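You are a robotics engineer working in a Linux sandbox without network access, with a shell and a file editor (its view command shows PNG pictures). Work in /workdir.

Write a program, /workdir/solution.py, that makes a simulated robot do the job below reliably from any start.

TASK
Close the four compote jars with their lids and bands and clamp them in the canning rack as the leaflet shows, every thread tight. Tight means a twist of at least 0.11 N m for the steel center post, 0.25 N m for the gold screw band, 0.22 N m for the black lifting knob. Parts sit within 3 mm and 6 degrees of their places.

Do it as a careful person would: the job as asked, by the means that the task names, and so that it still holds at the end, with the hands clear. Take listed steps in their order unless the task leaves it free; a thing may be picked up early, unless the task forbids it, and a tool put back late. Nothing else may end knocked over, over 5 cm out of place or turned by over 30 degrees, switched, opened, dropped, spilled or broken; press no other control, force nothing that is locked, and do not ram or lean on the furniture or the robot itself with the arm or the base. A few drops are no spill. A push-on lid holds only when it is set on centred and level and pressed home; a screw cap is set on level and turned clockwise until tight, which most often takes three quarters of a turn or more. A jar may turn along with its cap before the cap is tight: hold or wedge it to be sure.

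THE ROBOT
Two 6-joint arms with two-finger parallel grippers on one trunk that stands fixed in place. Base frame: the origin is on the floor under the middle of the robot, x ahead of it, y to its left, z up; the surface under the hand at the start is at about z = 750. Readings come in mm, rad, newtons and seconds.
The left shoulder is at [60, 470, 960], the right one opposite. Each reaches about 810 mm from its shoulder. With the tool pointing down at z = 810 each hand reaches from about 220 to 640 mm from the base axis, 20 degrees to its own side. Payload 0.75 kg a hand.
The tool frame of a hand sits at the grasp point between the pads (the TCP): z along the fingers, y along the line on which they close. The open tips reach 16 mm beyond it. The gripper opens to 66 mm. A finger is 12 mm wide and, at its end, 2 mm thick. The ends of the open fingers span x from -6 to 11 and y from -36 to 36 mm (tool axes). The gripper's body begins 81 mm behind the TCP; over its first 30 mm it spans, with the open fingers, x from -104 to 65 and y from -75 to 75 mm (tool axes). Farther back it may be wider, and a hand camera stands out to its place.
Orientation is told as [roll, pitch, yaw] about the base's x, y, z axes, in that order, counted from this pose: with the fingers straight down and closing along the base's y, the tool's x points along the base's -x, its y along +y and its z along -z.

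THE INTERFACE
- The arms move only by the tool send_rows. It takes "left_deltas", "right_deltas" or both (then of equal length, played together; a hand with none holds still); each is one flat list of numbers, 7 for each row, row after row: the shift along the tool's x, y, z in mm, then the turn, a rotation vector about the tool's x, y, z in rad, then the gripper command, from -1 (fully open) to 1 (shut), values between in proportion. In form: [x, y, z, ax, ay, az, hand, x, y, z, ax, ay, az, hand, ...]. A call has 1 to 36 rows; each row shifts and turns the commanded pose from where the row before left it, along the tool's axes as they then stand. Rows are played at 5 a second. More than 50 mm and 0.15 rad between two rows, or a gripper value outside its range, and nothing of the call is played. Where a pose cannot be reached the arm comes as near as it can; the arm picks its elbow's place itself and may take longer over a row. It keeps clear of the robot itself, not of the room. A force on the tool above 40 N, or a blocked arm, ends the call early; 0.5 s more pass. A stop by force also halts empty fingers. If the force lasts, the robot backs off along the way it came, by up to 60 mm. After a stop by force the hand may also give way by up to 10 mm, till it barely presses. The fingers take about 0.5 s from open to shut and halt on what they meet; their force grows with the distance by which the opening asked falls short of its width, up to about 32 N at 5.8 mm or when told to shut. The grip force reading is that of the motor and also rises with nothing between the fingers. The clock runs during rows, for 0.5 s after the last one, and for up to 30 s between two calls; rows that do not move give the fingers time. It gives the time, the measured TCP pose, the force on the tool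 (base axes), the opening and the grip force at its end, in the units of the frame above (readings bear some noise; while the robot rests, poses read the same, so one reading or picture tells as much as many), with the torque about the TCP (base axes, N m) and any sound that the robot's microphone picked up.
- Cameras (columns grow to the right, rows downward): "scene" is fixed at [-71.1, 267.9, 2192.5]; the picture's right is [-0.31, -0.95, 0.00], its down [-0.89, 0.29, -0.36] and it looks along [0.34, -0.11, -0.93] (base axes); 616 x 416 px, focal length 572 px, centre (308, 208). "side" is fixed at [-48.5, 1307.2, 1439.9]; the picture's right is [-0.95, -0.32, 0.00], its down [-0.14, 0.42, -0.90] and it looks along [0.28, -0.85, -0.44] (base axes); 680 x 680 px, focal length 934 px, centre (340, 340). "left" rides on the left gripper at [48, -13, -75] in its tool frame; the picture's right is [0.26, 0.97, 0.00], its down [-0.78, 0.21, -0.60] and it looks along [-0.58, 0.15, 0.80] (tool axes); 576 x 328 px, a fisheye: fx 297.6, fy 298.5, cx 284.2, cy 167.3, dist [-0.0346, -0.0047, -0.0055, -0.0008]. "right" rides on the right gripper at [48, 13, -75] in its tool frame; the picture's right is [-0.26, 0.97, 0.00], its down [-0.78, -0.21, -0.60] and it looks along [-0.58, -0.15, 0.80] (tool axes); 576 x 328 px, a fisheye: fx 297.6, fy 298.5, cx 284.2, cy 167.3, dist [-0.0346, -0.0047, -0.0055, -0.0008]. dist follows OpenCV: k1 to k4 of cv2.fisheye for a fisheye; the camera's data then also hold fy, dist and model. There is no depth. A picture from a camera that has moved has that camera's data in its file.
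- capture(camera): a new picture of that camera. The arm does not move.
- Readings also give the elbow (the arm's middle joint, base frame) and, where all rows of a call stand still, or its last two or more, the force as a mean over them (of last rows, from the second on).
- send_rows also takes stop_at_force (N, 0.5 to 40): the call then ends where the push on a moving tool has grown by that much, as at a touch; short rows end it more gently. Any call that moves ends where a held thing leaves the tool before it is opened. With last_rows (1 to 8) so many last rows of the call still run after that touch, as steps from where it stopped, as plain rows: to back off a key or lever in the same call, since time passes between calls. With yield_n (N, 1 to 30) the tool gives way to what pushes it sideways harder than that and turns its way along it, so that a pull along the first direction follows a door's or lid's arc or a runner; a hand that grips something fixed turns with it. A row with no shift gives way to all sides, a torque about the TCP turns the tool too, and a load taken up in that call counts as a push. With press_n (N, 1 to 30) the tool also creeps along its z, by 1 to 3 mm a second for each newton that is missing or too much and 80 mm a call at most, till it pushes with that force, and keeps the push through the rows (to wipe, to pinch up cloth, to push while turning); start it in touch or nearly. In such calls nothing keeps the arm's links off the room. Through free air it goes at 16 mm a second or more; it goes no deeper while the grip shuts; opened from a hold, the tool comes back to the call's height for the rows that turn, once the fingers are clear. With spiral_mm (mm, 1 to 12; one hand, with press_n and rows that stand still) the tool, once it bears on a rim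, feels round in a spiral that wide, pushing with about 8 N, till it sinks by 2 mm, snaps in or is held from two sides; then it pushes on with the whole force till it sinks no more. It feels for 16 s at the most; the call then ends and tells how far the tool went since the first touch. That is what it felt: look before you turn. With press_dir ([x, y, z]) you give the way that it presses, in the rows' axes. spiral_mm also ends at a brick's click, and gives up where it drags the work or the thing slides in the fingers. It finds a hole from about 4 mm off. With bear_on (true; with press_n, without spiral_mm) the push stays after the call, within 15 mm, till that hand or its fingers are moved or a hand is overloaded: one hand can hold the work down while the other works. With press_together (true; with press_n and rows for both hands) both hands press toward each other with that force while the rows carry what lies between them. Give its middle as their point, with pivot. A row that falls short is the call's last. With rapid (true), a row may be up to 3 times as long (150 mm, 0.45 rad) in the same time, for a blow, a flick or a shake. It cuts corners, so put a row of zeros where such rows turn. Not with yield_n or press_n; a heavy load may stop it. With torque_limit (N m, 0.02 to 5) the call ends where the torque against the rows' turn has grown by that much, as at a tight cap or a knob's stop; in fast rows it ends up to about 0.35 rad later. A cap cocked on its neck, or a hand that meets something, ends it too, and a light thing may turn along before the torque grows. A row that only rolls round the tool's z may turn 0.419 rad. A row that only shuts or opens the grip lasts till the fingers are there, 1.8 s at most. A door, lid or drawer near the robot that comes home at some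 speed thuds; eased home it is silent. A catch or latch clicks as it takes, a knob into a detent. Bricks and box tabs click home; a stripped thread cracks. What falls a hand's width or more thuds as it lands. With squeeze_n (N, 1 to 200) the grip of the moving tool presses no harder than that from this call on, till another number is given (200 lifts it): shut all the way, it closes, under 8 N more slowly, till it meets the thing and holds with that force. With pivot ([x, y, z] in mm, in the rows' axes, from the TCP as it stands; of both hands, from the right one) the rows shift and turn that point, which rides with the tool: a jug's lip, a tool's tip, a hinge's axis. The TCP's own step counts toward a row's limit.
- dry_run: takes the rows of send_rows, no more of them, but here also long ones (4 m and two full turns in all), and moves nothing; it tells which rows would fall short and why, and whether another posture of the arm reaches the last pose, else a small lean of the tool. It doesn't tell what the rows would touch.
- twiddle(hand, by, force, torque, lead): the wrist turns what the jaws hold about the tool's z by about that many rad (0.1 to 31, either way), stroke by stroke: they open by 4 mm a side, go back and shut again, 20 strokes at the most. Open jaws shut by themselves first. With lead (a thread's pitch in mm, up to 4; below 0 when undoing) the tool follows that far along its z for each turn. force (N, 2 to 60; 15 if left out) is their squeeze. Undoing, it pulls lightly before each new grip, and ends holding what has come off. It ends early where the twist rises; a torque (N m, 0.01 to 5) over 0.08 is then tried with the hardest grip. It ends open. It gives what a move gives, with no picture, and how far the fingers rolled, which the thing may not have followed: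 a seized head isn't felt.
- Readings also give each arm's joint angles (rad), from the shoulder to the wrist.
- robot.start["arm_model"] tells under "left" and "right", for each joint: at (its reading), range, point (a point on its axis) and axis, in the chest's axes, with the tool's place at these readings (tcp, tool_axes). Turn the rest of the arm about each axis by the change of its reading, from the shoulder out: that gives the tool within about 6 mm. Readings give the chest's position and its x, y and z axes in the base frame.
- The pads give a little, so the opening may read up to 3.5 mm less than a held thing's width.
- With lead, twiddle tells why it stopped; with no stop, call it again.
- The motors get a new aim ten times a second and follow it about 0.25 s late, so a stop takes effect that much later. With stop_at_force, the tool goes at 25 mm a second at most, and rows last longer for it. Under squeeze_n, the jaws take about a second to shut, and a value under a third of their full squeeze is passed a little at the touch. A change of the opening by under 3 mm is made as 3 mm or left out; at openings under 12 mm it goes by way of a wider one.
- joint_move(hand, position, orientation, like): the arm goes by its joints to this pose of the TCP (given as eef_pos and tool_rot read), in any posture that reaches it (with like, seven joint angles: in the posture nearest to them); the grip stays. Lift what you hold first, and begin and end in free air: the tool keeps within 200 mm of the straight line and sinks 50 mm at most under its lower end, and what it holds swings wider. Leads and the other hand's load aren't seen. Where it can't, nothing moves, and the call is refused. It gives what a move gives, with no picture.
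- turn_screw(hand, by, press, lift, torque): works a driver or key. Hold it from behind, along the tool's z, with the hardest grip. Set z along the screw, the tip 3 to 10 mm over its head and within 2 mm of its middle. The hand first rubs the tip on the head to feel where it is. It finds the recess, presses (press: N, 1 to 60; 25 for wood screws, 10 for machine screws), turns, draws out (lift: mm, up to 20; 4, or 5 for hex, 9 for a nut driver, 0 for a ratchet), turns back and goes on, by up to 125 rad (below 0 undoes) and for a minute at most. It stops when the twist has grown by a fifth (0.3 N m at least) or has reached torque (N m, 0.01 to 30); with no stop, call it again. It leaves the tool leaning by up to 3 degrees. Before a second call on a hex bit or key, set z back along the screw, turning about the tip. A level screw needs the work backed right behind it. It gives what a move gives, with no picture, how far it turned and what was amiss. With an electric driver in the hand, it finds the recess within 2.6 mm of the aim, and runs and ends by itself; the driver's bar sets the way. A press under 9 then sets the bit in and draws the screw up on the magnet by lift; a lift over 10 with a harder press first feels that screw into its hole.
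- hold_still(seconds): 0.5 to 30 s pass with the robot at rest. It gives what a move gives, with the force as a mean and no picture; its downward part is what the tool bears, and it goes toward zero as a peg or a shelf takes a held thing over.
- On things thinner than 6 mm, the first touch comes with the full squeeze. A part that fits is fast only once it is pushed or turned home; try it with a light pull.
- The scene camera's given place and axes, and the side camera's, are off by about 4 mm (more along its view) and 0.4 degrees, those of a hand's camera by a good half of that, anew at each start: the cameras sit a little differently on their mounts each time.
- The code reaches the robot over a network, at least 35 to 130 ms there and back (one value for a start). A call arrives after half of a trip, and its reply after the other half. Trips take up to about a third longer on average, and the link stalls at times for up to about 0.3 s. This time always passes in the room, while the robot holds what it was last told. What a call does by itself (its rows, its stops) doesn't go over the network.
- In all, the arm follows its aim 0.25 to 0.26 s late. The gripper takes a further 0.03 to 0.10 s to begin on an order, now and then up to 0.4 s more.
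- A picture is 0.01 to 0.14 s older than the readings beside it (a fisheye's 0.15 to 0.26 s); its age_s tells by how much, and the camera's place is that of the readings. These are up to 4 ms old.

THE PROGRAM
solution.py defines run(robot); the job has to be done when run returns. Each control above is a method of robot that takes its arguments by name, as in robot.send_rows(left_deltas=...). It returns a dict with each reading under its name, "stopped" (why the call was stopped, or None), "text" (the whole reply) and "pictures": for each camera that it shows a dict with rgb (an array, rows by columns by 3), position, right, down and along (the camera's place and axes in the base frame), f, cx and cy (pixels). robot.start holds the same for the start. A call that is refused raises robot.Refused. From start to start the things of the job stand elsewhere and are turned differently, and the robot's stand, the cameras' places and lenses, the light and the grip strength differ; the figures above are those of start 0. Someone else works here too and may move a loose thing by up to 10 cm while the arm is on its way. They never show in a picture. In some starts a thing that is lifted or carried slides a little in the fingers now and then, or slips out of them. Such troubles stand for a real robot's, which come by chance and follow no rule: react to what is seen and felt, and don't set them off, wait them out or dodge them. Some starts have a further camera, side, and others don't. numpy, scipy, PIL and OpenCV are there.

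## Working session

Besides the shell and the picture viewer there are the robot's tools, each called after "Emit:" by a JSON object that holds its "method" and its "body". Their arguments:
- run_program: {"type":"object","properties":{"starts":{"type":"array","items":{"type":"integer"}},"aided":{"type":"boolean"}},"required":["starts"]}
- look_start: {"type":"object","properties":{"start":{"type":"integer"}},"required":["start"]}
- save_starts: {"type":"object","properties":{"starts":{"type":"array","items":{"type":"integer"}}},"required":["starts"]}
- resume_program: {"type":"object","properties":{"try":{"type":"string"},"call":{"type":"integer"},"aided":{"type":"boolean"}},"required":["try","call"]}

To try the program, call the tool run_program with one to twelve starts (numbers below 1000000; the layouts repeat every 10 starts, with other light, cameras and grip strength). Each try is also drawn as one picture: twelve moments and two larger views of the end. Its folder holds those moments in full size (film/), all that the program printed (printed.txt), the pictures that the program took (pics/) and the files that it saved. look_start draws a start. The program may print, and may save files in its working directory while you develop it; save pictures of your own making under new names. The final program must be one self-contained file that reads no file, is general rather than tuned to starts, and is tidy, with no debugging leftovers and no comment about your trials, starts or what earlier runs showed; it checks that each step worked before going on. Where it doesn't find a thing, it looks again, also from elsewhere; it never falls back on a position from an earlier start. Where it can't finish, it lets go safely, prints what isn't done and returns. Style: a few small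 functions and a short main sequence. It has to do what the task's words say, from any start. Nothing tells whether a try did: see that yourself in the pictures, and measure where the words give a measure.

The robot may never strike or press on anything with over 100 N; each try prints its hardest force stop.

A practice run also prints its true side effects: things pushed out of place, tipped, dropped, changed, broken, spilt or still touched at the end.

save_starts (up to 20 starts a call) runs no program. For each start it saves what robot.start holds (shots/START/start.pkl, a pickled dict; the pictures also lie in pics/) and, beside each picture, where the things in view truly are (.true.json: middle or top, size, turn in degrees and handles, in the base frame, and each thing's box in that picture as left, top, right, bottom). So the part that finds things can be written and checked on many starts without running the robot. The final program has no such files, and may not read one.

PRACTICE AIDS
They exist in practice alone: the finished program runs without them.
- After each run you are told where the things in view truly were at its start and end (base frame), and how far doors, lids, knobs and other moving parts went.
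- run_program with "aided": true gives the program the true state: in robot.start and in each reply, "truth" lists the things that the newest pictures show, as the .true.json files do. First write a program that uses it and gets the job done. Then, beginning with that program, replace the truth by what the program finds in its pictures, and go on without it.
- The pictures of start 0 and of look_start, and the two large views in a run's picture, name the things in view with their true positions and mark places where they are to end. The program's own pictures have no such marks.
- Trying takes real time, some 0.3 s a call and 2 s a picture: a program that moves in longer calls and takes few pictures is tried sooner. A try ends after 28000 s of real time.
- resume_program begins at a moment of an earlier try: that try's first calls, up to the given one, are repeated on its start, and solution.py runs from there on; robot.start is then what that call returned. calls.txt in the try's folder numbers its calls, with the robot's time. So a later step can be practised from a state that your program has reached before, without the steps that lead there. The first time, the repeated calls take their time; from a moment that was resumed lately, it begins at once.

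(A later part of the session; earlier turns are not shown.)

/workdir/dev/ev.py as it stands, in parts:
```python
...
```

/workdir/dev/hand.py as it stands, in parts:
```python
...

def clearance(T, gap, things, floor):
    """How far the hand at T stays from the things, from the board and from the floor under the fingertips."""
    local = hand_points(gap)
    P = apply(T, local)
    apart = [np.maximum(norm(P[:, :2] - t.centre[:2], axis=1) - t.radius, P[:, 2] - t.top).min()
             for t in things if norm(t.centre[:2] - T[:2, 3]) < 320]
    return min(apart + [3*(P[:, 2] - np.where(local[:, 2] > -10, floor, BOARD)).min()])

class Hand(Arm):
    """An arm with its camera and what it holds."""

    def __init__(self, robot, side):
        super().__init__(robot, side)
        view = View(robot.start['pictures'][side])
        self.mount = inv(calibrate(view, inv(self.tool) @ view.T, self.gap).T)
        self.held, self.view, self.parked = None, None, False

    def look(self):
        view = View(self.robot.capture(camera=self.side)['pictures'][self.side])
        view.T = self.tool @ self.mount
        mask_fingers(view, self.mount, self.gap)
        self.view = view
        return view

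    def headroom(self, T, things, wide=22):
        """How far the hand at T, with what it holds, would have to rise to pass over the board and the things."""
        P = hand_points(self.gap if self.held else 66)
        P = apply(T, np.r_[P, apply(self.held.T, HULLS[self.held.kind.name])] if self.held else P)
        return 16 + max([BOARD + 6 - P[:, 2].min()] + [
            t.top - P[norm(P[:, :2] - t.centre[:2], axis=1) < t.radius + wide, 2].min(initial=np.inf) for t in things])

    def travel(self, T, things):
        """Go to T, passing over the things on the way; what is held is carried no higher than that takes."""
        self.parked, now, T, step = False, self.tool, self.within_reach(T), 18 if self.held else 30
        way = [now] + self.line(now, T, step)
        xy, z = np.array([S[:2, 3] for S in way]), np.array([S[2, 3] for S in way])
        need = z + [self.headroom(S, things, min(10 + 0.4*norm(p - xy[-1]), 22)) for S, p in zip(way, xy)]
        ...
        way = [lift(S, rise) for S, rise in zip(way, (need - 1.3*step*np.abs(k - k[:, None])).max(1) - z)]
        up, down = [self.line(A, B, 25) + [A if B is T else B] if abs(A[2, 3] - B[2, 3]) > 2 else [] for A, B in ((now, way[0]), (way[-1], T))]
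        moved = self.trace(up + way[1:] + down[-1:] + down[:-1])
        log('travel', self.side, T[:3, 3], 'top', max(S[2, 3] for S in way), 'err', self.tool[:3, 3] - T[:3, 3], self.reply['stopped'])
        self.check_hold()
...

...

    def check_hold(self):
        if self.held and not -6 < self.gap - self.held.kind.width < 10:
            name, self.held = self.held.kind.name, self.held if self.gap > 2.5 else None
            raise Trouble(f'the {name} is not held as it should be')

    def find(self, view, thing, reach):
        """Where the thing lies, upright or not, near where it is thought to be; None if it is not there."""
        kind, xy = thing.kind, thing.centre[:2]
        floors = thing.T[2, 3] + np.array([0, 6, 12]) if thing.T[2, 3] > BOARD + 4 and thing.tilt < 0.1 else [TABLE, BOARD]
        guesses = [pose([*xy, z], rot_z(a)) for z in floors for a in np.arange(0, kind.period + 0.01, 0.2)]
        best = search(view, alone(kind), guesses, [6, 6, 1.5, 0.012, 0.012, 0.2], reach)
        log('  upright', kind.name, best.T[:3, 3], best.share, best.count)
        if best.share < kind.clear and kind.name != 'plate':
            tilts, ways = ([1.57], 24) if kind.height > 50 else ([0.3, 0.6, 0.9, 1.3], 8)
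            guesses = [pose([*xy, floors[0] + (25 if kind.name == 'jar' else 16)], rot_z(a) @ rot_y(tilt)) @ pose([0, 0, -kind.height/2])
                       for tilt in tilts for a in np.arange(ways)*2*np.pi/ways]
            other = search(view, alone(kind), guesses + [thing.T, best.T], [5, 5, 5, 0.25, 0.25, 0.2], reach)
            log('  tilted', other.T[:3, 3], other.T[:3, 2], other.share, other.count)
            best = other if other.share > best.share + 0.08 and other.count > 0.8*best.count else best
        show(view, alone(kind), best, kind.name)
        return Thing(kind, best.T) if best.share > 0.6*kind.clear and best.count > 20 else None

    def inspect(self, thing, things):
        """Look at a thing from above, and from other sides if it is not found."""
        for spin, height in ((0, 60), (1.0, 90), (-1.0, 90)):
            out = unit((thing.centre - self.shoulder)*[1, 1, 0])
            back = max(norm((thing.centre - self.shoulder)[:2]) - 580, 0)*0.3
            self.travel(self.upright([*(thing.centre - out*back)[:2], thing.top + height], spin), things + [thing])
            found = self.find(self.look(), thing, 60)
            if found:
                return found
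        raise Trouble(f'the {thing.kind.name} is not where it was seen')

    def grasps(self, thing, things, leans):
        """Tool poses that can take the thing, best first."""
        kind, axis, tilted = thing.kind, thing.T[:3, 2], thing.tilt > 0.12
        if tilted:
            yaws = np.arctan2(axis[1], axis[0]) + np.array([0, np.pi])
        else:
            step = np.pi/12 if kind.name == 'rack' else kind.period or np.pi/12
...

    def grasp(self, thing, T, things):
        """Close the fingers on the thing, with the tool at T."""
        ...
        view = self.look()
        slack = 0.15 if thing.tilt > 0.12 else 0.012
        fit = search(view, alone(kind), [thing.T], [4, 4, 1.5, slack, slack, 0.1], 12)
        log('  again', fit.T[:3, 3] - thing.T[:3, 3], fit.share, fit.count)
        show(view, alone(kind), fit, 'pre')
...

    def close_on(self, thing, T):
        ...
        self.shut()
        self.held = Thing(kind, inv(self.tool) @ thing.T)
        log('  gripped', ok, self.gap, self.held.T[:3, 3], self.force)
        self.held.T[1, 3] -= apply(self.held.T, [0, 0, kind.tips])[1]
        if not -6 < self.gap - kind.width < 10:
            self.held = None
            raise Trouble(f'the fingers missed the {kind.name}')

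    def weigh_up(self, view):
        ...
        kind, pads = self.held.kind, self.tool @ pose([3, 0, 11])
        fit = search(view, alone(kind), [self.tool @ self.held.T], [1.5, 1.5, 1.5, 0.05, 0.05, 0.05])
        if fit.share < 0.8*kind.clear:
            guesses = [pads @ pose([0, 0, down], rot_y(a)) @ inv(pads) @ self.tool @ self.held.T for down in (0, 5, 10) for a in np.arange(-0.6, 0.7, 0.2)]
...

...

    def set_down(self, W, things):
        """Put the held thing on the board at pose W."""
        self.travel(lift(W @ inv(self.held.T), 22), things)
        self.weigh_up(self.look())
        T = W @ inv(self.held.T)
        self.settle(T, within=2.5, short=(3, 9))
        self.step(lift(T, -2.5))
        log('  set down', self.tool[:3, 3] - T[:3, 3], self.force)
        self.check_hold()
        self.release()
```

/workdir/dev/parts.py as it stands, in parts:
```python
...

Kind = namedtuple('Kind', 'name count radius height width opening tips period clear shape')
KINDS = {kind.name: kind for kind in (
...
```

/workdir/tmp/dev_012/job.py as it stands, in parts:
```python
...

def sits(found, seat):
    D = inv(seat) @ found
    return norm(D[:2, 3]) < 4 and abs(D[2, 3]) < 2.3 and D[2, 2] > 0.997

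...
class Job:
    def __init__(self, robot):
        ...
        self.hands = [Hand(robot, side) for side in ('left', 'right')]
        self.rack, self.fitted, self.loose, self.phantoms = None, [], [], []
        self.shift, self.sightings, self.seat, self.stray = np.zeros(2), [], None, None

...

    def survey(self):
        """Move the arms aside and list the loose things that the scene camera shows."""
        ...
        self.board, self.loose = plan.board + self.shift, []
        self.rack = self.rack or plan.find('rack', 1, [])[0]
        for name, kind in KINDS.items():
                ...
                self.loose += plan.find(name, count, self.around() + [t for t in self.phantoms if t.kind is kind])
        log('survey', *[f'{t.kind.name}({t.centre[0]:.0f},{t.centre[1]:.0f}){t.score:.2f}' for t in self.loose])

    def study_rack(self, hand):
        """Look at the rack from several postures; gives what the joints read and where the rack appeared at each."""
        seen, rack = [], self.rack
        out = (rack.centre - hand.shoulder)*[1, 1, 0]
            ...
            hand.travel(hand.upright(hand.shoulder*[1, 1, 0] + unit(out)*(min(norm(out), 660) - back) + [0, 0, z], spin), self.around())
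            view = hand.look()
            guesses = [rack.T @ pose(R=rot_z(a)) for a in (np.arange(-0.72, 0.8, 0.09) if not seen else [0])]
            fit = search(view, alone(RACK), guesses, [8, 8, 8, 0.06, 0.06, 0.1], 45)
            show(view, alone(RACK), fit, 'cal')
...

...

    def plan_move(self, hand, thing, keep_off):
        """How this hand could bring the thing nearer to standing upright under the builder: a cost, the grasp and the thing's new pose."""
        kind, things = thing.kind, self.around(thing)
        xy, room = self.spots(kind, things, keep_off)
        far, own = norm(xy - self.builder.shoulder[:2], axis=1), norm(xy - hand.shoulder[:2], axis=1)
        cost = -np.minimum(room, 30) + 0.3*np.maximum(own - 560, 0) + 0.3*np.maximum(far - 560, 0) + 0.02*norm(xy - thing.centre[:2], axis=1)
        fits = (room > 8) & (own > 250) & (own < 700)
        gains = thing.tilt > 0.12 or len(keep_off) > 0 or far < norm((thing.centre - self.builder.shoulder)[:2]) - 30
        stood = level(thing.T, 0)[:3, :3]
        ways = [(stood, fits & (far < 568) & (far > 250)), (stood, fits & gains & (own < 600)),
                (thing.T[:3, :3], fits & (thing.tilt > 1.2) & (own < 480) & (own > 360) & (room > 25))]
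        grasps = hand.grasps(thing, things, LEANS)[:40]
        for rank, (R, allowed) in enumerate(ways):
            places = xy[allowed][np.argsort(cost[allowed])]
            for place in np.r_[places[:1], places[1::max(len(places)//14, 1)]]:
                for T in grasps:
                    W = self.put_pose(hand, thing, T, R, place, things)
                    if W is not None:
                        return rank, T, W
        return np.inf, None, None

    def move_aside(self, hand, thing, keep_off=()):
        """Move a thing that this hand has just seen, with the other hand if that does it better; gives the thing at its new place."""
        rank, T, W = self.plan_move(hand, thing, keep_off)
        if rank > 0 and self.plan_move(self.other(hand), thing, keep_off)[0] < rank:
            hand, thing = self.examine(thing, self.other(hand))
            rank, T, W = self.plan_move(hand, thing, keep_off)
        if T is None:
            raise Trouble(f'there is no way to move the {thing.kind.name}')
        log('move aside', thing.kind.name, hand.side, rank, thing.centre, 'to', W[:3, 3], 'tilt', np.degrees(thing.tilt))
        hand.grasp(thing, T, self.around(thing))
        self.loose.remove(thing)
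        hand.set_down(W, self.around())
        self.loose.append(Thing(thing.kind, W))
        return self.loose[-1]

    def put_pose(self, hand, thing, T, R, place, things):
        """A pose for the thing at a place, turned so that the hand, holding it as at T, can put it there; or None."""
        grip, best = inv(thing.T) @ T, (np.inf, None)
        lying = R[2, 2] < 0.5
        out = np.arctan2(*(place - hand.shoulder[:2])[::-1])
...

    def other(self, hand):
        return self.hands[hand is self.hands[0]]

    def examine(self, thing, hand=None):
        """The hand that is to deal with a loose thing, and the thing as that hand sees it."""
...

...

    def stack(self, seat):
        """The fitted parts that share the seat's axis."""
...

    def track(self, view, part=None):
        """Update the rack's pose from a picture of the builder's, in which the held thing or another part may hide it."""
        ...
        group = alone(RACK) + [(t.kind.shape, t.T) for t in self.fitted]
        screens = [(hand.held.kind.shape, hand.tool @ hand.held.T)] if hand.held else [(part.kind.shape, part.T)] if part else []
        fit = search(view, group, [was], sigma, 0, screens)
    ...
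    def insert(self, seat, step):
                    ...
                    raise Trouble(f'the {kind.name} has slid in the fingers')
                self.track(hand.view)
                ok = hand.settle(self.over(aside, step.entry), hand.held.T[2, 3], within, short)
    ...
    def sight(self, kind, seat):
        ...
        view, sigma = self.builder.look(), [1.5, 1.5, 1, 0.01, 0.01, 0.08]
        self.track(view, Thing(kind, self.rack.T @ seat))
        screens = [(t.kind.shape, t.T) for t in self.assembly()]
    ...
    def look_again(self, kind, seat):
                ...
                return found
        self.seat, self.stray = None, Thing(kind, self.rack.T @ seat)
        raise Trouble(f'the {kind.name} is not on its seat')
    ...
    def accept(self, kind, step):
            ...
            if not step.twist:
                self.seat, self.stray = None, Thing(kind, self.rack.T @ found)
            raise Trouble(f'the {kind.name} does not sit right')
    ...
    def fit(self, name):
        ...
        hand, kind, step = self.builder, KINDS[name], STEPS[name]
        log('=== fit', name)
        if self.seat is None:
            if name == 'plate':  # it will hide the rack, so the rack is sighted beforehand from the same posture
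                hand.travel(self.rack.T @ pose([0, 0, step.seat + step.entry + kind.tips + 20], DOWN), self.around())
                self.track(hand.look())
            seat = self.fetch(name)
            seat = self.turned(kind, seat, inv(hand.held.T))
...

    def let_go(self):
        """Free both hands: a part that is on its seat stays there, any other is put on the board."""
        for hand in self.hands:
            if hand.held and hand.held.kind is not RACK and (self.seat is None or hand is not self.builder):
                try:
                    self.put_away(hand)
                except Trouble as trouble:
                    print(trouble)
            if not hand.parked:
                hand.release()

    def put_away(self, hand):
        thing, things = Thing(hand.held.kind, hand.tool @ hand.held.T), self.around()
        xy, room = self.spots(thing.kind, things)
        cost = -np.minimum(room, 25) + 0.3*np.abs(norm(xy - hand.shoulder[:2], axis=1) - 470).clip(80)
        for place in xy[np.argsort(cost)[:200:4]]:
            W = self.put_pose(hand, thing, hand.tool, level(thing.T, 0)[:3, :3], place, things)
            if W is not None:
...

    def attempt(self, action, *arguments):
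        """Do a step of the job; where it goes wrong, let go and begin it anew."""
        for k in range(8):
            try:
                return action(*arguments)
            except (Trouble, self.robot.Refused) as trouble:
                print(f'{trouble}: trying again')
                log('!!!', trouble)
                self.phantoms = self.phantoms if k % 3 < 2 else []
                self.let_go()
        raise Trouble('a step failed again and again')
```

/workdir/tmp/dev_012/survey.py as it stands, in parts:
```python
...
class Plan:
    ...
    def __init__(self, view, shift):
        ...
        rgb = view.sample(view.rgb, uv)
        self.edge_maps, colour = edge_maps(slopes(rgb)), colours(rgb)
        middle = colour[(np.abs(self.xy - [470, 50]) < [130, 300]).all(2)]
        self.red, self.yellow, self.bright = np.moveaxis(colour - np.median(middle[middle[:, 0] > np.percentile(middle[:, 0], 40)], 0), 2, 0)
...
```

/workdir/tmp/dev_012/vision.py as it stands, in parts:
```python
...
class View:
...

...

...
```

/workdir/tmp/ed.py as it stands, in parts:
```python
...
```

```bash
cd /workdir; cat > tmp/e3.py <<'E'
import sys; sys.path.insert(0,'/workdir/tmp')
from ed import *
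# ---- parts
between(p,"Kind = namedtuple(",None,'''# Of each kind of part: how many there are, radii and tops of cylinders that enclose it, its width in the fingers, how wide they
# open for it and how far down they reach, the turn after which it looks the same, the share of its edges that show, and its shape.
Kind = namedtuple('Kind', 'name count bulk width opening tips period clear shape')
Kind.radius, Kind.height = property(lambda kind: kind.bulk[0][0]), property(lambda kind: kind.bulk[-1][1])
KINDS = {kind.name: kind for kind in (
    Kind('rack', 1, [(85, DECK), (3, DECK + 9)], 6, 26, DECK + 3, np.pi/2, 0.7,
         [Solid([(85, 1), (85, DECK), (0, DECK)]), Solid([(2.9, DECK), (2.9, DECK + 9), (0, DECK + 9)])]
         + [Solid([(29, DECK), (27.3, DECK), (27.3, DECK - 2)], 6, at, k*np.pi/2) for k, at in enumerate(around(POCKET))]),
    Kind('plate', 1, [(78, 3), (13, 15)], 26, 44, 5.5, np.pi/2, 0.75,
         [Solid([(78, 0), (78, 3), (0, 3)]), Solid([(0, 3), (13, 3), (13, 15), (3.1, 15), (3.1, 10)])]
         + [Solid([(12, 3), (10.75, 3), (10.75, 0)], 0, at) for at in around(53.3, np.pi/4)]),
    Kind('band', 4, [(27, 20.3)], 54, 66, 6, 0, 0.82, [Solid([(0, 0), (27, 0), (27, 20.3), (16.7, 20.3), (16.7, 18)])]),
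    Kind('lid', 4, [(22, 14)], 44, 60, 6.5, 0, 0.78, [Solid([(0, 8.4), (22.15, 8.4), (22.15, 13.2), (0, 14.2)])]),
    Kind('collar', 1, [(11, 12.5)], 22, 40, 3, 0, 0.75, [Solid([(0, 0.2), (11, 0.2), (11, 12.4), (3.45, 12.4), (3.45, 5)])]),
    Kind('knob', 1, [(17, 25)], 34, 52, 9, np.pi/4, 0.55,
         [Solid([(0, 10.3), (17, 10.3), (17, 21.7), (14.3, 25), (0, 25)], 8, (0, 0), np.pi/8, 1.9)]),
    Kind('jar', 4, [(29, 50), (22, 62)], 50, 66, 29, np.pi/3, 0.6,
         [Solid([(0, 5), (25, 5), (25, 45.6), (0, 52)], 6), Solid([(17.7, 46), (17.7, 55), (0, 55)])]),
    Kind('post', 1, [(10.5, 60), (3, 96)], 18, 38, 34, np.pi/3, 0.55,
         [Solid([(0, 1), (9, 1), (9, 59.4), (0, 60.5)], 6), Solid([(3, 60), (3, 95.5), (0, 96.3)])]))}

def hull(kind):
    """Points all over a part's surface."""
    rings = [outline(solid, r)[0] + [*solid.at, z] for solid in kind.shape for r, z in solid.profile if r]
    return np.concatenate(rings + [[[0, 0, 0]], np.c_[around(kind.bulk[-1][0]), [kind.height]*4]])

HULLS = {name: hull(kind) for name, kind in KINDS.items()}

def resting(kind, R, place):
    """Pose of a part that is turned by R and rests with its middle over a place."""
    return pose([*(place[:2] - R[:2, 2]*kind.height/2), place[2] - (HULLS[kind.name] @ R[2]).min()], R)

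class Thing:
    """A part and the pose of its foot; if that is only a guess, how likely it is and the places on which it may rest."""

    def __init__(self, kind, T, score=1.0, places=None):
        self.kind, self.T, self.score = kind, T, score
        self.places = places or [np.r_[self.centre[:2], z] for z in (TABLE, BOARD)]

    @property
    def centre(self):
        return apply(self.T, [0, 0, self.kind.height/2])

    @property
    def tilt(self):
        return np.arccos(np.clip(self.T[2, 2], -1, 1))

    @property
    def points(self):
        return apply(self.T, HULLS[self.kind.name])

    @property
    def top(self):
        return self.points[:, 2].max()

    def apart(self, P, wide=0):
        """How far the points stay from it, if it were wider by that much."""
        r, z = norm((P - self.T[:3, 3]) @ self.T[:3, :2], axis=1), (P - self.T[:3, 3]) @ self.T[:3, 2]
        return np.min([np.max([r - radius, z - top, -z], 0) for radius, top in self.kind.bulk], 0).min()
''')
sub(p,'''    def apart(self, P, wide=0):
        """How far the points stay from it, if it were wider by that much."""''','''    def apart(self, P):
        """How far the points stay from it."""''')
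E
python3 tmp/e3.py; grep -n "kind.height\|\.radius\|\.top\|\.bottom" dev/hand.py dev/job.py dev/survey.py | cut -c1-170
```

```text
dev/hand.py:31:    apart = [np.maximum(norm(P[:, :2] - t.centre[:2], axis=1) - t.radius, P[:, 2] - t.top).min()
dev/hand.py:56:            t.top - P[norm(P[:, :2] - t.centre[:2], axis=1) < t.radius + wide, 2].min(initial=np.inf) for t in things])
dev/hand.py:93:            tilts, ways = ([1.57], 24) if kind.height > 50 else ([0.3, 0.6, 0.9, 1.3], 8)
dev/hand.py:94:            guesses = [pose([*xy, floors[0] + (25 if kind.name == 'jar' else 16)], rot_z(a) @ rot_y(tilt)) @ pose([0, 0, -kind.height/2])
dev/hand.py:107:            self.travel(self.upright([*(thing.centre - out*back)[:2], thing.top + height], spin), things + [thing])
dev/hand.py:137:        above = pose([0, 0, -max(thing.top - T[2, 3] + 30, 28)])
dev/hand.py:151:        self.settle(T @ pose([0, 0, -max(thing.top - T[2, 3] + 22, 20)]), within=2, short=(-4, 4))
dev/hand.py:185:        self.go(self.tool @ pose([0, 0, -max(kind.height - kind.tips + 14, 35) if kind else -50]), step=15)
dev/job.py:90:        edge = kind.radius if kind is RACK else min(kind.radius, 40) + 14
dev/job.py:92:        circles = [(t.centre[:2], t.kind.radius) for t in things] + [(self.pin, 5)] + list(keep_off)
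dev/job.py:93:        return xy, np.min([norm(xy - c, axis=1) - r for c, r in circles], 0) - kind.radius
dev/job.py:138:            W = pose([*place, BOARD + (25 if lying else thing.kind.height/2)], rot_z(a) @ R) @ pose([0, 0, -thing.kind.height/2])
dev/job.py:232:            gaps = lambda centre, radius: norm(lanes - centre, axis=2) - RACK.radius - radius
dev/job.py:233:            in_way = np.array([g.min(0) < np.minimum(g[0] - 2, 10) for g in (gaps(t.centre[:2], t.kind.radius) for t in self.loose)])
dev/job.py:237:                self.move_aside(*self.examine(self.loose[in_way[:, best].argmax()]), [(c, RACK.radius + 8) for c in lanes[:, best]])
dev/job.py:347:            hand.travel(hand.upright(apply(self.rack.T @ seat, [0, 0, kind.height + 45]), spin), self.around())
dev/survey.py:64:        xy = self.at_height(self.xy, BOARD + kind.height*0.7)
dev/survey.py:69:                for z in (BOARD, thing.top):
dev/survey.py:72:                    cv2.circle(score, cell[::-1].tolist(), int((thing.kind.radius + 0.5*kind.radius)/self.CELL), 0, -1)
```

```bash
cd /workdir; cat > tmp/e4.py <<'E'
import sys; sys.path.insert(0,'/workdir/tmp')
from ed import *
between(p,"    def apart(self, P):",None,'''    def apart(self, P):
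        """How far the points stay from it and, if it stands upright, from what is under it."""
        X = apply(inv(self.T), P)
        r, under = norm(X[:, :2], axis=1), -X[:, 2] - 999*(self.tilt < 0.12)
        return min(np.max([r - radius, X[:, 2] - top, under], 0).min() for radius, top in self.kind.bulk)
''')
sub(p,'''    @property
    def top(self):
        return self.points[:, 2].max()
''','''    @property
    def top(self):
        return self.points[:, 2].max()

    @property
    def radius(self):
        return norm((self.points - self.centre)[:, :2], axis=1).max()
''')
# ---- vision
sub(v,'''    def trace(self, X, D):''','''    def cover(self, P):
        """Leave out the part of the picture that these points (base frame) span."""
        X = apply(inv(self.T), P)
        if X[:, 2].min() > 10:
            cv2.fillConvexPoly(self.free, cv2.convexHull(np.round(self.pixels(X)).astype(np.int32)), 0)

    def ignore(self, group, T):
        """Leave out the edges of a group that stands at T."""
        P, D = edges(group, inv(self.T) @ T)
        ends = [np.round(self.pixels(apply(inv(self.T) @ T, P + along*D))).astype(np.int32) for along in (-3, 3)]
        cv2.polylines(self.free, np.stack(ends, 1), False, 0, 4)

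    def trace(self, X, D):''')
sub(v,'''def search(view, group, guesses, sigma, reach=0, screens=()):''','''def search(view, group, guesses, sigma, reach=0, screens=()):''')
sub(v,"for _, T in starts[:4]]","for _, T in starts[:4 + len(starts)//40]]")
# ---- hand
between(h,"def clearance(","class Hand(",'''def clearance(T, gap, things, floor):
    """How far the hand at T stays from the things, the robot's trunk, the board and the floor under the fingertips."""
    local = hand_points(gap)
    P = apply(T, local)
    apart = [t.apart(P) for t in things if norm(t.centre[:2] - T[:2, 3]) < 320]
    return min(apart + [np.maximum(P[:, 0] - 190, P[:, 2] - 870).min(), 3*(P[:, 2] - np.where(local[:, 2] > -10, floor, BOARD)).min()])

def turns(kind, tilts):
    """Ways in which a part may be turned, for each of the tilts."""
    for tilt in tilts:
        ways = round(np.sin(tilt)*(24 if kind.height > 50 else 12))
        spins = np.arange(0, kind.period + 0.01, 0.2 if not ways or kind.name == 'plate' else 0.6)
        for a in np.linspace(0, 2*np.pi, ways or 1, endpoint=False):
            yield from (rot_z(a) @ rot_y(tilt) @ rot_z(spin) for spin in spins)

def screens_of(things, thing):
    """Those of the things that are known well and stand near enough to hide some of the thing."""
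    return [(t.kind.shape, t.T) for t in things if t.score == 1 and norm((t.centre - thing.centre)[:2]) < t.radius + thing.radius + 50]

def find(view, thing, things, reach):
    """Where the thing lies, upright or not, near where it is thought to be; None if it is not there."""
    kind, screens = thing.kind, screens_of(things, thing)
    guesses = lambda tilts: [resting(kind, R, place) for R in turns(kind, tilts) for place in thing.places]
    best, flipped = (search(view, alone(kind), guesses([tilt]), [6, 6, 3, 0.012, 0.012, 0.2], reach, screens) for tilt in (0, np.pi))
    log('  upright', kind.name, best.T[:3, 3], best.share, best.count, 'flipped', flipped.T[:3, 3], flipped.share, flipped.count)
    beats = lambda fit: fit.share > best.share + 0.08 and fit.count > 0.8*best.count or fit.share > best.share - 0.05 and fit.count > 1.3*best.count
    best = flipped if beats(flipped) and kind.name != 'post' else best
    if best.share < kind.clear:
        tilts = [0.15, 0.3, 0.5, 0.75] if kind.name == 'plate' else [0.3, 0.6, 0.9, 1.25, 1.57] + [2.1, 2.5, 2.85]*(kind.height < 50)
        other = search(view, alone(kind), guesses(tilts) + [thing.T, best.T], [5, 5, 5, 0.25, 0.25, 0.2], reach, screens)
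        log('  tilted', other.T[:3, 3], other.T[:3, 2], other.share, other.count)
        best = other if beats(other) else best
    show(view, alone(kind), best, kind.name, screens)
    return Thing(kind, best.T) if best.share > 0.6*kind.clear and best.count > 20 else None

''')
sub(h,'''        up, down = [self.line(A, B, 25) + [A if B is T else B] if abs(A[2, 3] - B[2, 3]) > 2 else [] for A, B in ((now, way[0]), (way[-1], T))]
        moved = self.trace(up + way[1:] + down[-1:] + down[:-1])
''','''        up = self.line(now, way[0], 25) + way[:1] if way[0][2, 3] > now[2, 3] + 2 else []
        down = way[-1:] + self.line(way[-1], T, 25) if way[-1][2, 3] > T[2, 3] + 2 else []
        moved = self.trace(up + way[1:] + down)
''')
between(h,"    def check_hold(self):","    def grasp(self, thing",'''    def check_hold(self):
        if self.held and abs(self.gap - self.width) > 3 + 0.15*self.width:
            name = self.held.kind.name
            if self.gap < 2.5 or self.gap < self.width/2 and 'left the' in self.reply['text']:
                self.held, self.lost = None, Thing(self.held.kind, self.tool @ self.held.T)
            self.width = self.gap
            raise Trouble(f'the {name} is not held as it should be')

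    def views(self, thing, things):
        """Pictures of a thing from above, from one side after another."""
        out = (thing.centre - self.shoulder)*[1, 1, 0]
        for spin, height in ((0, 60), (1.0, 90), (-1.0, 90)):
            T = self.upright([*(thing.centre - unit(out)*max(norm(out) - 580, 0)*0.3)[:2], thing.top + height], spin)
            self.travel(lift(T, max(self.headroom(T, things), 0)), things + [thing])
            yield self.look()

    def grasps(self, thing, things, leans):
        """Tool poses that can take the thing, best first."""
        kind, tilted = thing.kind, np.sin(thing.tilt) > 0.12
        R = thing.T[:3, :3] if tilted else rot(swing(thing.T[:3, 2], [0, 0, np.sign(thing.T[2, 2])])) @ thing.T[:3, :3]
        step = kind.period if kind.period and not tilted and kind.name != 'rack' else np.pi/12
        spins = np.arange(0, 2*np.pi - 0.01, step) + (np.arctan2(R[2, 1], R[2, 0]) + np.pi/2 if tilted else 0)
        point, floor = apply(thing.T, [0, 0, kind.tips + (6 if tilted else 4)]), thing.points[:, 2].min()
        ranked = []
        for across in np.c_[np.cos(spins), np.sin(spins)] @ R[:, :2].T:
            frame = rot_z(np.arctan2(across[1], across[0]) - np.pi/2) @ rot([np.arcsin(across[2]), 0, 0])
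            for lean in leans if abs(across[2]) < 0.55 else []:
                pad = [3, 0, 10 if tilted else 12] if tilted or lean else [0.8, 0, 12]
                T = pose(point, frame @ rot_y(lean) @ DOWN) @ pose(-np.array(pad))
                rise = max(floor + 1.2 - apply(T, hand_points(kind.opening))[:, 2].min(), 0)
                T = lift(T, rise)
                q, slant = self.inverse(T), np.arccos(-T[:3, 2] @ R[:, 2])
                if self.allows(T) and q[2] > 0.56 and rise < 6 and (kind.name != 'plate' or slant < 0.55):
                    room = min(clearance(T @ pose([0, 0, -back]), kind.opening, things, floor) for back in (0, 25))
                    strain = 0.7*abs(q[5]) + 20*max(0.75 - q[2], 0) + 6*max(0.6 - q[4], 0)
                    ranked.append((strain - min(room, 7) + 8*abs(lean) + 16*abs(across[2]), room, T))
        return [T for _, room, T in sorted(ranked, key=lambda r: r[0]) if room > 0]

''')
sub(h,"self.held, self.view, self.parked = None, None, False","self.held, self.width, self.lost, self.view, self.parked = None, 0, None, None, False")
sub(h,'''        slack = 0.15 if thing.tilt > 0.12 else 0.012
        fit = search(view, alone(kind), [thing.T], [4, 4, 1.5, slack, slack, 0.1], 12)
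''','''        slack = [4, 0.15, 0.15] if thing.tilt > 0.12 else [1.5, 0.012, 0.012]
        fit = search(view, alone(kind), [thing.T], [4, 4, *slack, 0.1], 12, screens_of(things, thing))
''')
sub(h,'''        self.held = Thing(kind, inv(self.tool) @ thing.T)
        log(''','''        self.held, self.width = Thing(kind, inv(self.tool) @ thing.T), self.gap
        log(''')
sub(h,"if not -6 < self.gap - kind.width < 10:\n            self.held = None\n            raise Trouble(f'the fingers","if not (0.85 if thing.tilt < 0.12 else 0.6)*kind.width - 3 < self.gap < kind.width + 10:\n            self.held = None\n            raise Trouble(f'the fingers")
sub(h,'''        fit = search(view, alone(kind), [self.tool @ self.held.T], [1.5, 1.5, 1.5, 0.05, 0.05, 0.05])
''','''        if kind.period == np.pi/3 and self.gap < 1.05*kind.width:  # a hexagon turns its flats to the pads
            self.held.T = self.held.T @ pose(R=rot_z(wrap(np.arctan2(self.held.T[1, 1], self.held.T[1, 0]), kind.period)))
        fit = search(view, alone(kind), [self.tool @ self.held.T], [1.5, 1.5, 1.5, 0.05, 0.05, 0.05])
''')
between(h,"    def set_down(self",None,'''    def set_down(self, W, things):
        """Put the held thing on the board, at about pose W; gives it as it lies there."""
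        kind, place = self.held.kind, np.r_[Thing(self.held.kind, W).centre[:2], BOARD]
        self.travel(lift(W @ inv(self.held.T), 22), things)
        self.weigh_up(self.look())
        R = (self.tool @ self.held.T)[:3, :3]
        W = resting(kind, rot(swing(R[:, 2], W[:3, 2])) @ R, place)
        T = W @ inv(self.held.T)
        T = lift(T, max(BOARD + 1 - apply(T, hand_points(self.gap))[:, 2].min(), 0))
        self.settle(T, self.held.centre[2], within=2.5, short=(3, 9))
        self.step(lift(T, -2.5), self.held.centre[2])
        log('  set down', self.tool[:3, 3] - T[:3, 3], self.force, 'axis', (self.tool @ self.held.T)[:3, 2])
        self.check_hold()
        self.release()
        return Thing(kind, W)
''')
# ---- survey
sub(sv,'''        self.edge_maps, colour = edge_maps(slopes(rgb)), colours(rgb)
        middle = colour[''','''        self.edge_maps, self.colour = edge_maps(slopes(rgb)), colours(rgb)
        middle = self.colour[''')
sub(sv,"np.moveaxis(colour - ","np.moveaxis(self.colour - ")
open(sv,'a').write('''
    def changes(self, before, lost, floors):
        """Guesses at a lost thing where the picture differs from an earlier one, the likeliest first; floors gives heights to rest on."""
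        kind, change = lost.kind, cv2.GaussianBlur(self.colour - before.colour, (0, 0), 1.2)
        change = norm(change - np.median(change, (0, 1)), axis=2)
        score = self.ring(np.clip(change/0.15 - 0.5, 0, 1), 0, min(kind.radius, 40))
        score *= np.exp(-norm(self.at_height(self.xy, BOARD + 30) - lost.centre[:2], axis=2)/250)
        found = []
        for _ in range(4):
            best = np.unravel_index(score.argmax(), score.shape)
            seen = lambda z: self.at_height(self.xy[best], z + min(kind.height/2, kind.radius)) + self.shift
            places = [np.r_[seen(z), z] for z in floors(kind, seen(BOARD + 30))]
            found.append(Thing(kind, pose(places[len(places)//2]), score[best], places))
            cv2.circle(score, (int(best[1]), int(best[0])), int((kind.radius + 25)/self.CELL), 0, -1)
        return found
''')
# ---- job
sub(j,"self.shift, self.sightings, self.seat, self.stray = np.zeros(2), [], None, None","self.shift, self.sightings, self.seat, self.lost = np.zeros(2), [], None, None")
sub(j,'''        log('survey', *[f'{t.kind.name}({t.centre[0]:.0f},{t.centre[1]:.0f}){t.score:.2f}' for t in self.loose])
''','''        log('survey', *[f'{t.kind.name}({t.centre[0]:.0f},{t.centre[1]:.0f}){t.score:.2f}' for t in self.loose])
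        if not self.lost:
            self.plan = plan
        return plan
''')
between(j,"    def plan_move(self","    def other(self",'''    def plan_move(self, hand, thing, keep_off):
        """How this hand could bring the thing nearer to standing upright under the builder: a rank, the grasp and the thing's new pose."""
        kind, things = thing.kind, self.around(thing)
        xy, room = self.spots(kind, things, keep_off)
        far, own = norm(xy - self.builder.shoulder[:2], axis=1), norm(xy - hand.shoulder[:2], axis=1)
        inside = np.minimum(xy - self.board.min(0), self.board.max(0) - xy).min(1)
        cost = -np.minimum(room, 30) - 0.2*np.minimum(inside, 90) + 0.02*norm(xy - thing.centre[:2], axis=1)
        cost += 0.3*np.maximum(own - 560, 0) + 0.3*np.maximum(far - 560, 0)
        fits = (room > 8) & (own > 250) & (own < 700)
        gains = not self.stands_free(thing) or len(keep_off) > 0 or far < norm((thing.centre - self.builder.shoulder)[:2]) - 30
        handy = fits & (own > 360) & (own < 500) & (room > 20)
        stood = lambda T: level(thing.T, 0)[:3, :3]
        tipped = lambda angle: lambda T: rot(T[:3, 1]*angle*np.sign(np.cross(T[:3, 1], T[2, 2]*[0, 0, 0] + T[:3, 2])[2]*-1)) @ thing.T[:3, :3]
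        ways = [(stood, fits & (far < 568) & (far > 250)), (stood, fits & gains & (own < 600))]
        ways += [(tipped(angle), handy & (thing.tilt > angle + 0.1)) for angle in (1.8, 1.68, 1.55, 1.2)] + [(tipped(0), handy & (thing.tilt > 1.2))]
        grasps = hand.grasps(thing, things, LEANS)
        for rank, (turned, allowed) in enumerate(ways):
            options = [(T, turned(T)) for T in grasps]
            options = [(T, R) for T, R in options if (R @ inv(thing.T[:3, :3]) @ T[:3, 2])[2] < -0.42 and R[2, 2] > thing.T[2, 2] - 0.02][:40]
            places = xy[allowed][np.argsort(cost[allowed])]
            for place in np.r_[places[:1], places[1::max(len(places)//14, 1)]]:
                for T, R in options:
                    W = self.put_pose(hand, thing, T, R, place, things)
                    if W is not None:
                        return rank, T, W
        return np.inf, None, None

    def move_aside(self, hand, thing, keep_off=()):
        """Move a thing that this hand has just seen, with the other hand if that does it better; gives the thing at its new place."""
        rank, T, W = self.plan_move(hand, thing, keep_off)
        if rank > 0 and self.plan_move(self.other(hand), thing, keep_off)[0] < rank:
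            hand, thing = self.examine(thing, self.other(hand))
            rank, T, W = self.plan_move(hand, thing, keep_off)
        if T is None:
            raise Trouble(f'there is no way to move the {thing.kind.name}')
        log('move aside', thing.kind.name, hand.side, rank, thing.centre, 'to', W[:3, 3], 'tilt', np.degrees(thing.tilt), 'new', np.degrees(np.arccos(W[2, 2].clip(-1, 1))), 'tool', T[:3, 2])
        hand.grasp(thing, T, self.around(thing))
        self.loose.remove(thing)
        self.loose.append(hand.set_down(W, self.around()))
        return self.loose[-1]

    def put_pose(self, hand, thing, T, R, place, things):
        """A pose for the thing at a place, turned so that the hand, holding it as at T, can put it there; or None."""
        grip, best = inv(thing.T) @ T, (np.inf, None)
        out = np.arctan2(*(place - hand.shoulder[:2])[::-1])
        yaws = out + np.array([-np.pi/2, np.pi/2]) - np.arctan2(R[1, 2], R[0, 2]) if abs(R[2, 2]) < 0.9 else np.arange(16)*np.pi/8
        for a in yaws:
            W = resting(thing.kind, rot_z(a) @ R, np.r_[place, BOARD])
            q = hand.inverse(W @ grip)
            cost = abs(q[5] - hand.inverse(T)[5])*0.3 + abs(q[3]) + 8*max(0.75 - q[2], 0) + 4*max(0.6 - q[4], 0)
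            if cost < best[0] and q[2] > 0.56 and hand.allows(W @ grip) and clearance(W @ grip, thing.kind.opening, things, BOARD - 2) > 2:
                best = cost, W
        return best[1]

''')
sub(j,"rot(T[:3, 1]*angle*np.sign(np.cross(T[:3, 1], T[2, 2]*[0, 0, 0] + T[:3, 2])[2]*-1))","rot(-T[:3, 1]*angle*np.sign(T[2, 0]))")
between(j,"    def examine(self","    def stack(self",'''    def examine(self, thing, hand=None, twins=None):
        """The hand that is to deal with a loose thing, and the thing as that hand sees it, apart from the rack and from its twins."""
        far = lambda hand: norm((thing.centre - hand.shoulder)[:2])
        hand = hand or (self.builder if far(self.builder) < 600 else min(self.hands, key=far))
        self.other(hand).park(self.around())
        hand.grip = -1.0
        for view in hand.views(thing, self.around(thing)):
            if norm((thing.centre - self.rack.centre)[:2]) < RACK.radius + thing.kind.radius + 40*bool(twins):
                self.track(hand)
                view.ignore(self.group(), self.rack.T)
            for twin in twins or []:
                view.cover(twin.points)
            found = find(view, thing, self.assembly(), 60 if twins is None else 90)
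            if found:
                self.loose = [t for t in self.loose if t is not thing and t.apart([found.centre]) > 0] + [found]
                return hand, found
        self.phantoms.append(thing)
        raise Trouble(f'the {thing.kind.name} is not where it was seen')

    def stands_free(self, thing):
        return thing.tilt < 0.12 and thing.T[2, 3] < BOARD + 4 and self.rack.apart([thing.T[:3, 3]]) > thing.kind.radius - 3

    def floors(self, kind, xy):
        """Heights at which a thing may have come to rest there."""
        tops = [t.T[2, 3] + t.kind.bulk[0][1] for t in self.assembly()]
        near = norm(xy - self.rack.centre[:2]) < RACK.radius + 50
        return np.arange(BOARD, max(tops) + 8, 11) if near else [TABLE, BOARD, BOARD + 11]

    def retrieve(self):
        """Find the part that has gone astray, and stand it on the board unless it has come down on a seat of its own."""
        lost, plan = self.lost, self.survey()
        twins = [t for t in self.assembly() + self.twins if t.kind is lost.kind]
        guesses = plan.changes(self.plan, lost, self.floors)
        places = [np.r_[lost.centre[:2], z] for z in self.floors(lost.kind, lost.centre[:2])]
        guesses.insert(1, Thing(lost.kind, pose(places[len(places)//2]), 0, places))
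        log('lost', lost.kind.name, lost.centre, *[f'{g.centre.round()}{g.score:.2f}' for g in guesses])
        for guess in guesses:
            try:
                hand, thing = self.examine(guess, twins=twins)
            except Trouble:
                continue
            self.lost = thing
            for seat in self.seats(thing, hand.view) if lost.kind is self.wanted else []:
                if sits(inv(self.rack.T) @ thing.T, seat, STEPS[lost.kind.name].thread):
                    self.loose.remove(thing)
                    self.lost, self.seat = None, pose(seat[:3, 3], rot_z(yaw(inv(self.rack.T) @ thing.T)))
                    return
            for _ in range(5):
                if self.stands_free(thing) and abs(thing.T[2, 3] - BOARD) < 5:
                    self.lost, self.phantoms = None, []
                    return
                hand, thing = self.examine(self.move_aside(hand, thing))
                self.lost = thing
            break
        raise Trouble(f'the {lost.kind.name} has gone astray')

    def fetch(self, kind):
        """Have the builder take a thing of that kind from straight above; gives the seat that it is meant for."""
        self.survey()
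        thing = min((t for t in self.loose if t.kind is kind), key=lambda t: norm(t.centre - self.builder.shoulder) - 3000*min(t.score, 0.15))
        for _ in range(6):
            hand, thing = self.examine(thing)
            grasps = hand.grasps(thing, self.around(thing), [0]) if hand is self.builder and thing.tilt < 0.12 else []
            if grasps:
                seats = self.seats(thing, hand.view)
                if not seats:
                    raise Trouble(f'there is no place left for this {kind.name}')
                hand.grasp(thing, grasps[0], self.around(thing))
                self.loose.remove(thing)
                return seats[0]
            thing = self.move_aside(hand, thing)
        raise Trouble(f'the {kind.name} could not be brought within reach')

    def seats(self, thing, view):
        """The free places for the thing, in the rack's frame: blueberry jars front and back, apple jars left and right."""
        kind, z = thing.kind, STEPS[thing.kind.name].seat
        seats = [pose([0, 0, z])] if kind.count == 1 else [pose([*xy, z], rot_z(k*np.pi/2)) for k, xy in enumerate(around(POCKET))]
        if kind.name == 'jar':
            seats = seats[int(is_apple(view, thing))::2]
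        stacks = [(seat, self.stack(seat)) for seat in seats]
        return [pose([*stack[-1].T[:2, 3], z]) if stack else seat for seat, stack in stacks if not any(t.kind is kind for t in stack)]

''')
between(j,"    def track(self","        screens = [(hand.held",'''    def group(self):
        return alone(RACK) + [(t.kind.shape, t.T) for t in self.fitted]

    def track(self, hand, part=None):
        """Update the rack's pose from the hand's last picture, in which the held thing or another part may hide it."""
        view, group, was, sigma = hand.view, self.group(), level(self.rack.T, BOARD), [2, 2, 0.7, 0.004, 0.004, 0.03]
''')
sub(j,"self.track(hand.view)","self.track(hand)")
sub(j,"self.track(view, Thing(kind, self.rack.T @ seat))","self.track(self.builder, Thing(kind, self.rack.T @ seat))")
sub(j,"                self.track(hand.look())\n            seat = self.fetch(name)","                hand.look()\n                self.track(hand)\n            seat = self.fetch(kind)")
sub(j,"self.seat, self.stray = None, Thing(kind, self.rack.T @ seat)","self.seat, self.lost = None, Thing(kind, self.rack.T @ seat)")
sub(j,"self.seat, self.stray = None, Thing(kind, self.rack.T @ found)","self.seat, self.lost = None, Thing(kind, self.rack.T @ found)")
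sub(j,'''def sits(found, seat):
    D = inv(seat) @ found
    return norm(D[:2, 3]) < 4 and abs(D[2, 3]) < 2.3 and D[2, 2] > 0.997''','''def sits(found, seat, thread=0):
    D = inv(seat) @ found
    return norm(D[:2, 3]) < 4 and -2.3 < D[2, 3] < 2.3 + thread and D[2, 2] > 0.997''')
between(j,"    def let_go(self):","    def put_away(self",'''    def let_go(self):
        """Free both hands: a part that is on its seat stays there, any other is put on the board."""
        for hand in self.hands:
            if hand.held and hand.held.kind is not RACK and (self.seat is None or hand is not self.builder):
                try:
                    self.put_away(hand)
                except Trouble as trouble:
                    print(trouble)
                if hand.held:
                    hand.lost = Thing(hand.held.kind, hand.tool @ hand.held.T)
            if hand.lost and hand.lost.kind is not RACK and self.seat is None:
                self.lost = hand.lost
            hand.lost = None
            if not hand.parked:
                hand.release()

''')
between(j,"    def attempt(self",None,'''    def attempt(self, action, *arguments):
        """Do a step of the job; where it goes wrong, let go, find what has gone astray and begin it anew."""
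        for k in range(8):
            try:
                if self.lost:
                    self.retrieve()
                return action(*arguments)
            except (Trouble, self.robot.Refused) as trouble:
                print(f'{trouble}: trying again')
                log('!!!', trouble)
                self.phantoms = self.phantoms if k % 3 < 2 else []
                self.twins = self.twins if self.lost else [t for t in self.loose if t.score > 0.1]
                self.let_go()
        raise Trouble('a step failed again and again')
''')
sub(j,"        log('=== fit', name)\n","        log('=== fit', name)\n")
sub(j,"lost.kind is self.wanted","self.fitting is lost.kind")
sub(j,"        log('=== fit', name)\n","        log('=== fit', name)\n        self.fitting = kind\n")
sub(j,"self.rack, self.fitted, self.loose, self.phantoms = None, [], [], []","self.rack, self.fitting, self.fitted, self.loose, self.phantoms, self.twins = None, None, [], [], [], []")
E
python3 tmp/e4.py; cd dev; python3 -c "import job; print('ok')"; cd ..; python3 dev/ev.py 013_start4[489] | grep -v leant | head -20
```

```text
ok
013_start44 498 send_rows ['stopped in row 5 (right hand): the held thing left the tool; the commanded pose is now the measured one']
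013_start44 499 joint_move ['heard: thud']
013_start48 147 send_rows ['heard: thud', 'stopped in row 13 (left hand): the held thing left the tool; the commanded pose is now the measured one']
013_start49 108 send_rows ['stopped in row 5 (right hand): the held thing left the tool; the commanded pose is now the measured one']
013_start49 164 send_rows ['heard: thud']
```

```bash
cd /workdir; cat > tmp/e5.py <<'E'
import sys; sys.path.insert(0,'/workdir/tmp')
from ed import *
between(h,"    def check_hold(self):","    def views(self",'''    def check_hold(self):
        if self.held and (self.gap < 2.5 or 'left the tool' in self.reply['text']):
            self.held, self.lost = None, Thing(self.held.kind, self.tool @ self.held.T)
            raise Trouble(f'the {self.lost.kind.name} has slipped out')
        if self.held and abs(self.gap - self.width) > 3 + 0.15*self.width:
            self.width = self.gap
            raise Trouble(f'the {self.held.kind.name} is not held as it should be')

''')
between(j,"    def survey(self):","        self.rack = self.rack or",'''    def overview(self):
        """Move the arms aside and take the scene camera's picture."""
        for hand in self.hands:
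            hand.park(self.around())
        return Plan(View(self.robot.capture(camera='scene')['pictures']['scene']), self.shift)

    def survey(self):
        """List the loose things that the scene camera shows."""
        plan = self.plan = self.overview()
        self.board, self.loose = plan.board + self.shift, []
''')
sub(j,'''        if not self.lost:
            self.plan = plan
        return plan
''','')
between(j,"    def retrieve(self):","    def fetch(self",'''    def seek(self, lost):
        """Look for a lost thing where the scene has changed and where it was last seen; gives the hand that sees it, and the thing."""
        self.loose = [t for t in self.loose if t.kind is not lost.kind or norm(t.centre - lost.centre) > 10]
        plan, twins = self.overview(), [t for t in self.around() if t.kind is lost.kind and t.score > 0.1]
        guesses = plan.changes(self.plan, lost, self.floors) + plan.find(lost.kind.name, 1, self.around())
        places = [np.r_[lost.centre[:2], z] for z in self.floors(lost.centre[:2])]
        guesses.insert(1, Thing(lost.kind, pose(places[len(places)//2]), 0, places))
        log('lost', lost.kind.name, lost.centre, *[f'{g.centre.round()}{g.score:.2f}' for g in guesses])
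        for guess in guesses:
            try:
                return self.examine(guess, twins=twins)
            except Trouble as trouble:
                print(trouble)
        raise Trouble(f'the {lost.kind.name} is nowhere to be seen')

    def retrieve(self):
        """Find the part that has gone astray, and stand it on the board unless it has come down on a seat of its own."""
        hand, self.lost = self.seek(self.lost)
        found = inv(self.rack.T) @ self.lost.T
        for seat in self.seats(self.lost, hand.view) if self.lost.kind is self.fitting else []:
            if sits(found, seat, STEPS[self.fitting.name].thread):
                self.loose.remove(self.lost)
                self.lost, self.seat = None, pose(seat[:3, 3], rot_z(yaw(found)))
                return
        for _ in range(5):
            if self.stands_free(self.lost) and self.lost.T[2, 3] > BOARD - 5:
                self.lost, self.phantoms = None, []
                return
            self.lost = self.move_aside(hand, self.lost)
            hand, self.lost = self.examine(self.lost)
        raise Trouble(f'the {self.lost.kind.name} does not stand up')

''')
sub(j,"def floors(self, kind, xy):","def floors(self, xy):")
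sub(sv,"floors(kind, seen(BOARD + 30))","floors(seen(BOARD + 30))")
sub(j,"                self.twins = self.twins if self.lost else [t for t in self.loose if t.score > 0.1]\n","")
sub(j,"self.rack, self.fitting, self.fitted, self.loose, self.phantoms, self.twins = None, None, [], [], [], []","self.rack, self.fitting, self.fitted, self.loose, self.phantoms = None, None, [], [], []")
sub(j,'''                    self.put_away(hand)
''','''                    hand.lost = self.put_away(hand)
''')
sub(j,'''                if hand.held:
                    hand.lost = Thing(hand.held.kind, hand.tool @ hand.held.T)
''','''                if hand.held:
                    hand.lost = Thing(hand.held.kind, hand.tool @ hand.held.T)
''')
E
python3 tmp/e5.py; cat > dev/harness.py <<'E'
"""dev only: drops parts on purpose to practise the recovery; logs the truth beside each find"""
import numpy as np, job as J, hand as H, dbg
from dbg import log
from views import kindof
def truths(reply,name): return [v for v in (reply.get('truth') or []) if kindof(v['name'])==name]
def watch(robot):
    f0=J.find; look0=H.Hand.look; last={}
    def look(self):
        r=self.robot; view=look0(self); last['o']=r.last; return view
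    def find(view,thing,things,reach):
        t=f0(view,thing,things,reach); c=(t or thing).centre
        tr=sorted(truths(last['o'],thing.kind.name),key=lambda v:np.linalg.norm(np.array(v['centre'])-c))
        if tr: log('  FIND',thing.kind.name,None if t is None else f'{t.centre.round()} t{np.degrees(t.tilt):.0f}','TRUE',tr[0]['centre'],'t',tr[0]['tilt'],'' if t is not None and np.linalg.norm(np.array(tr[0]['centre'])-c)<7 and abs(np.degrees(t.tilt)-tr[0]['tilt'])<10 else 'WRONG')
        return t
    J.find=find;H.Hand.look=look
class Dropper:
    def __init__(s,robot,rng):
        s.rng=rng; s.armed=None; tr0=H.Hand.trace
        def trace(self,poses,**o):
            if s.armed is None or not self.held or self.held.kind.name!=s.armed[0] or len(poses)<4: return tr0(self,poses,**o)
            k=max(int(round(s.armed[1]*len(poses))),3); s.armed=None
            tr0(self,poses[:k],rest=0); log('DROP',self.held.kind.name,k,len(poses),(self.tool@self.held.T)[:3,3])
            self.open(min(self.gap+12,66)); self.shut(); self.reply['text']+=' left the tool'; self.aim=None
            return False
        H.Hand.trace=trace
    def arm(s,name): s.armed=(name,min(s.rng.uniform(0.35,1.1),1))
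E
python3 - <<'E'
import sys; sys.path.insert(0,'/workdir/tmp')
from ed import *
sub('/workdir/dev/rec.py',"s.n+=1\n","s.n+=1; s.last=o\n")
E
cat > solution.py <<'E'
import sys; sys.path.insert(0,'/workdir/dev')
from job import *; from rec import *; import dbg, traceback, state, harness
def run(robot):
    robot=dbg.robot=Rec(robot)
    try: main(robot)
    except Exception: log(traceback.format_exc()); print(traceback.format_exc()[-200:])
def main(robot):
    harness.watch(robot)
    job=Job(robot);job.attempt(job.prepare);state.save(job,robot,'prepared')
    for name in ('lid','band','knob','plate'):
      for rep in range(2):
        try:
            job.survey()
            thing=min((t for t in job.loose if t.kind.name==name),key=lambda t:min(abs(norm((t.centre-h.shoulder)[:2])-450) for h in job.hands)-300*min(t.score,.15))
            hand,thing=job.examine(thing,min(job.hands,key=lambda h:norm(thing.centre-h.shoulder)))
            if thing.tilt>2.5: break
            if name=='plate': break
            xy,room=job.spots(thing.kind,job.around(thing));own=norm(xy-hand.shoulder[:2],axis=1)
            inside=np.minimum(xy-job.board.min(0),job.board.max(0)-xy).min(1)
            place=xy[np.argmax(np.minimum(room,60)+np.minimum(inside,100)-np.maximum(abs(own-440)-60,0))]
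            T=hand.grasps(thing,job.around(thing),[0.72,-0.72])[0]
            hand.grasp(thing,T,job.around(thing));job.loose.remove(thing)
            hand.travel(pose([*place,960],T[:3,:3]),job.around())
            out=np.arctan2(*(place-hand.shoulder[:2])[::-1]);sg=np.sign(T[2,0])
            Ts=[pose([*place,960],rot_z(out+a)@rot_y(l)@DOWN) for a in (np.pi/2,-np.pi/2) for l in (1.65,-1.65)]
            Ts=[S for S in Ts if np.sign(S[2,0])==-sg and hand.allows(S)]
            log('cands',len(Ts))
            S=Ts[0];hand.go(S);need=hand.headroom(S,job.around());hand.go(lift(S,need));log('drop at',hand.tool[:3,3],(hand.tool@hand.held.T)[:3,2])
            hand.open(66);hand.held=None;hand.go(lift(hand.tool,60));hand.go(hand.upright([*place,960]))
            job.lost=Thing(KINDS[name],pose([*place,800]));state.save(job,robot,'flipped')
            hand,thing=job.seek(job.lost);job.lost=None
            for view in hand.views(thing,job.around(thing)): show(view,alone(thing.kind),Fit(thing.T,0,0,0),'more')
            break
        except Trouble as t:
            log('!!!',t);job.let_go();job.lost=None
    hand=job.builder;hand.travel(hand.upright([330,0,950]),job.around());T0=hand.forward(hand.aim)
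    for y in (0,150,300,-150):
      for z in (790,830,880,940):
        for x in range(330,120,-15):
            D=offset(inv(T0)@pose([x,y*np.sign(hand.shoulder[1]),z],DOWN@rot_z(0)))
            o=robot.dry_run(**{hand.side+'_deltas':[*D,-1]})
            if 'short' in o['text'] and 'no row' not in o['text'].lower(): break
        log('dry',y,z,x,o['text'][:200])
    log('=== done')
E
cd dev; python3 -c "import job,harness; print('ok')"
```

```text
ok
```

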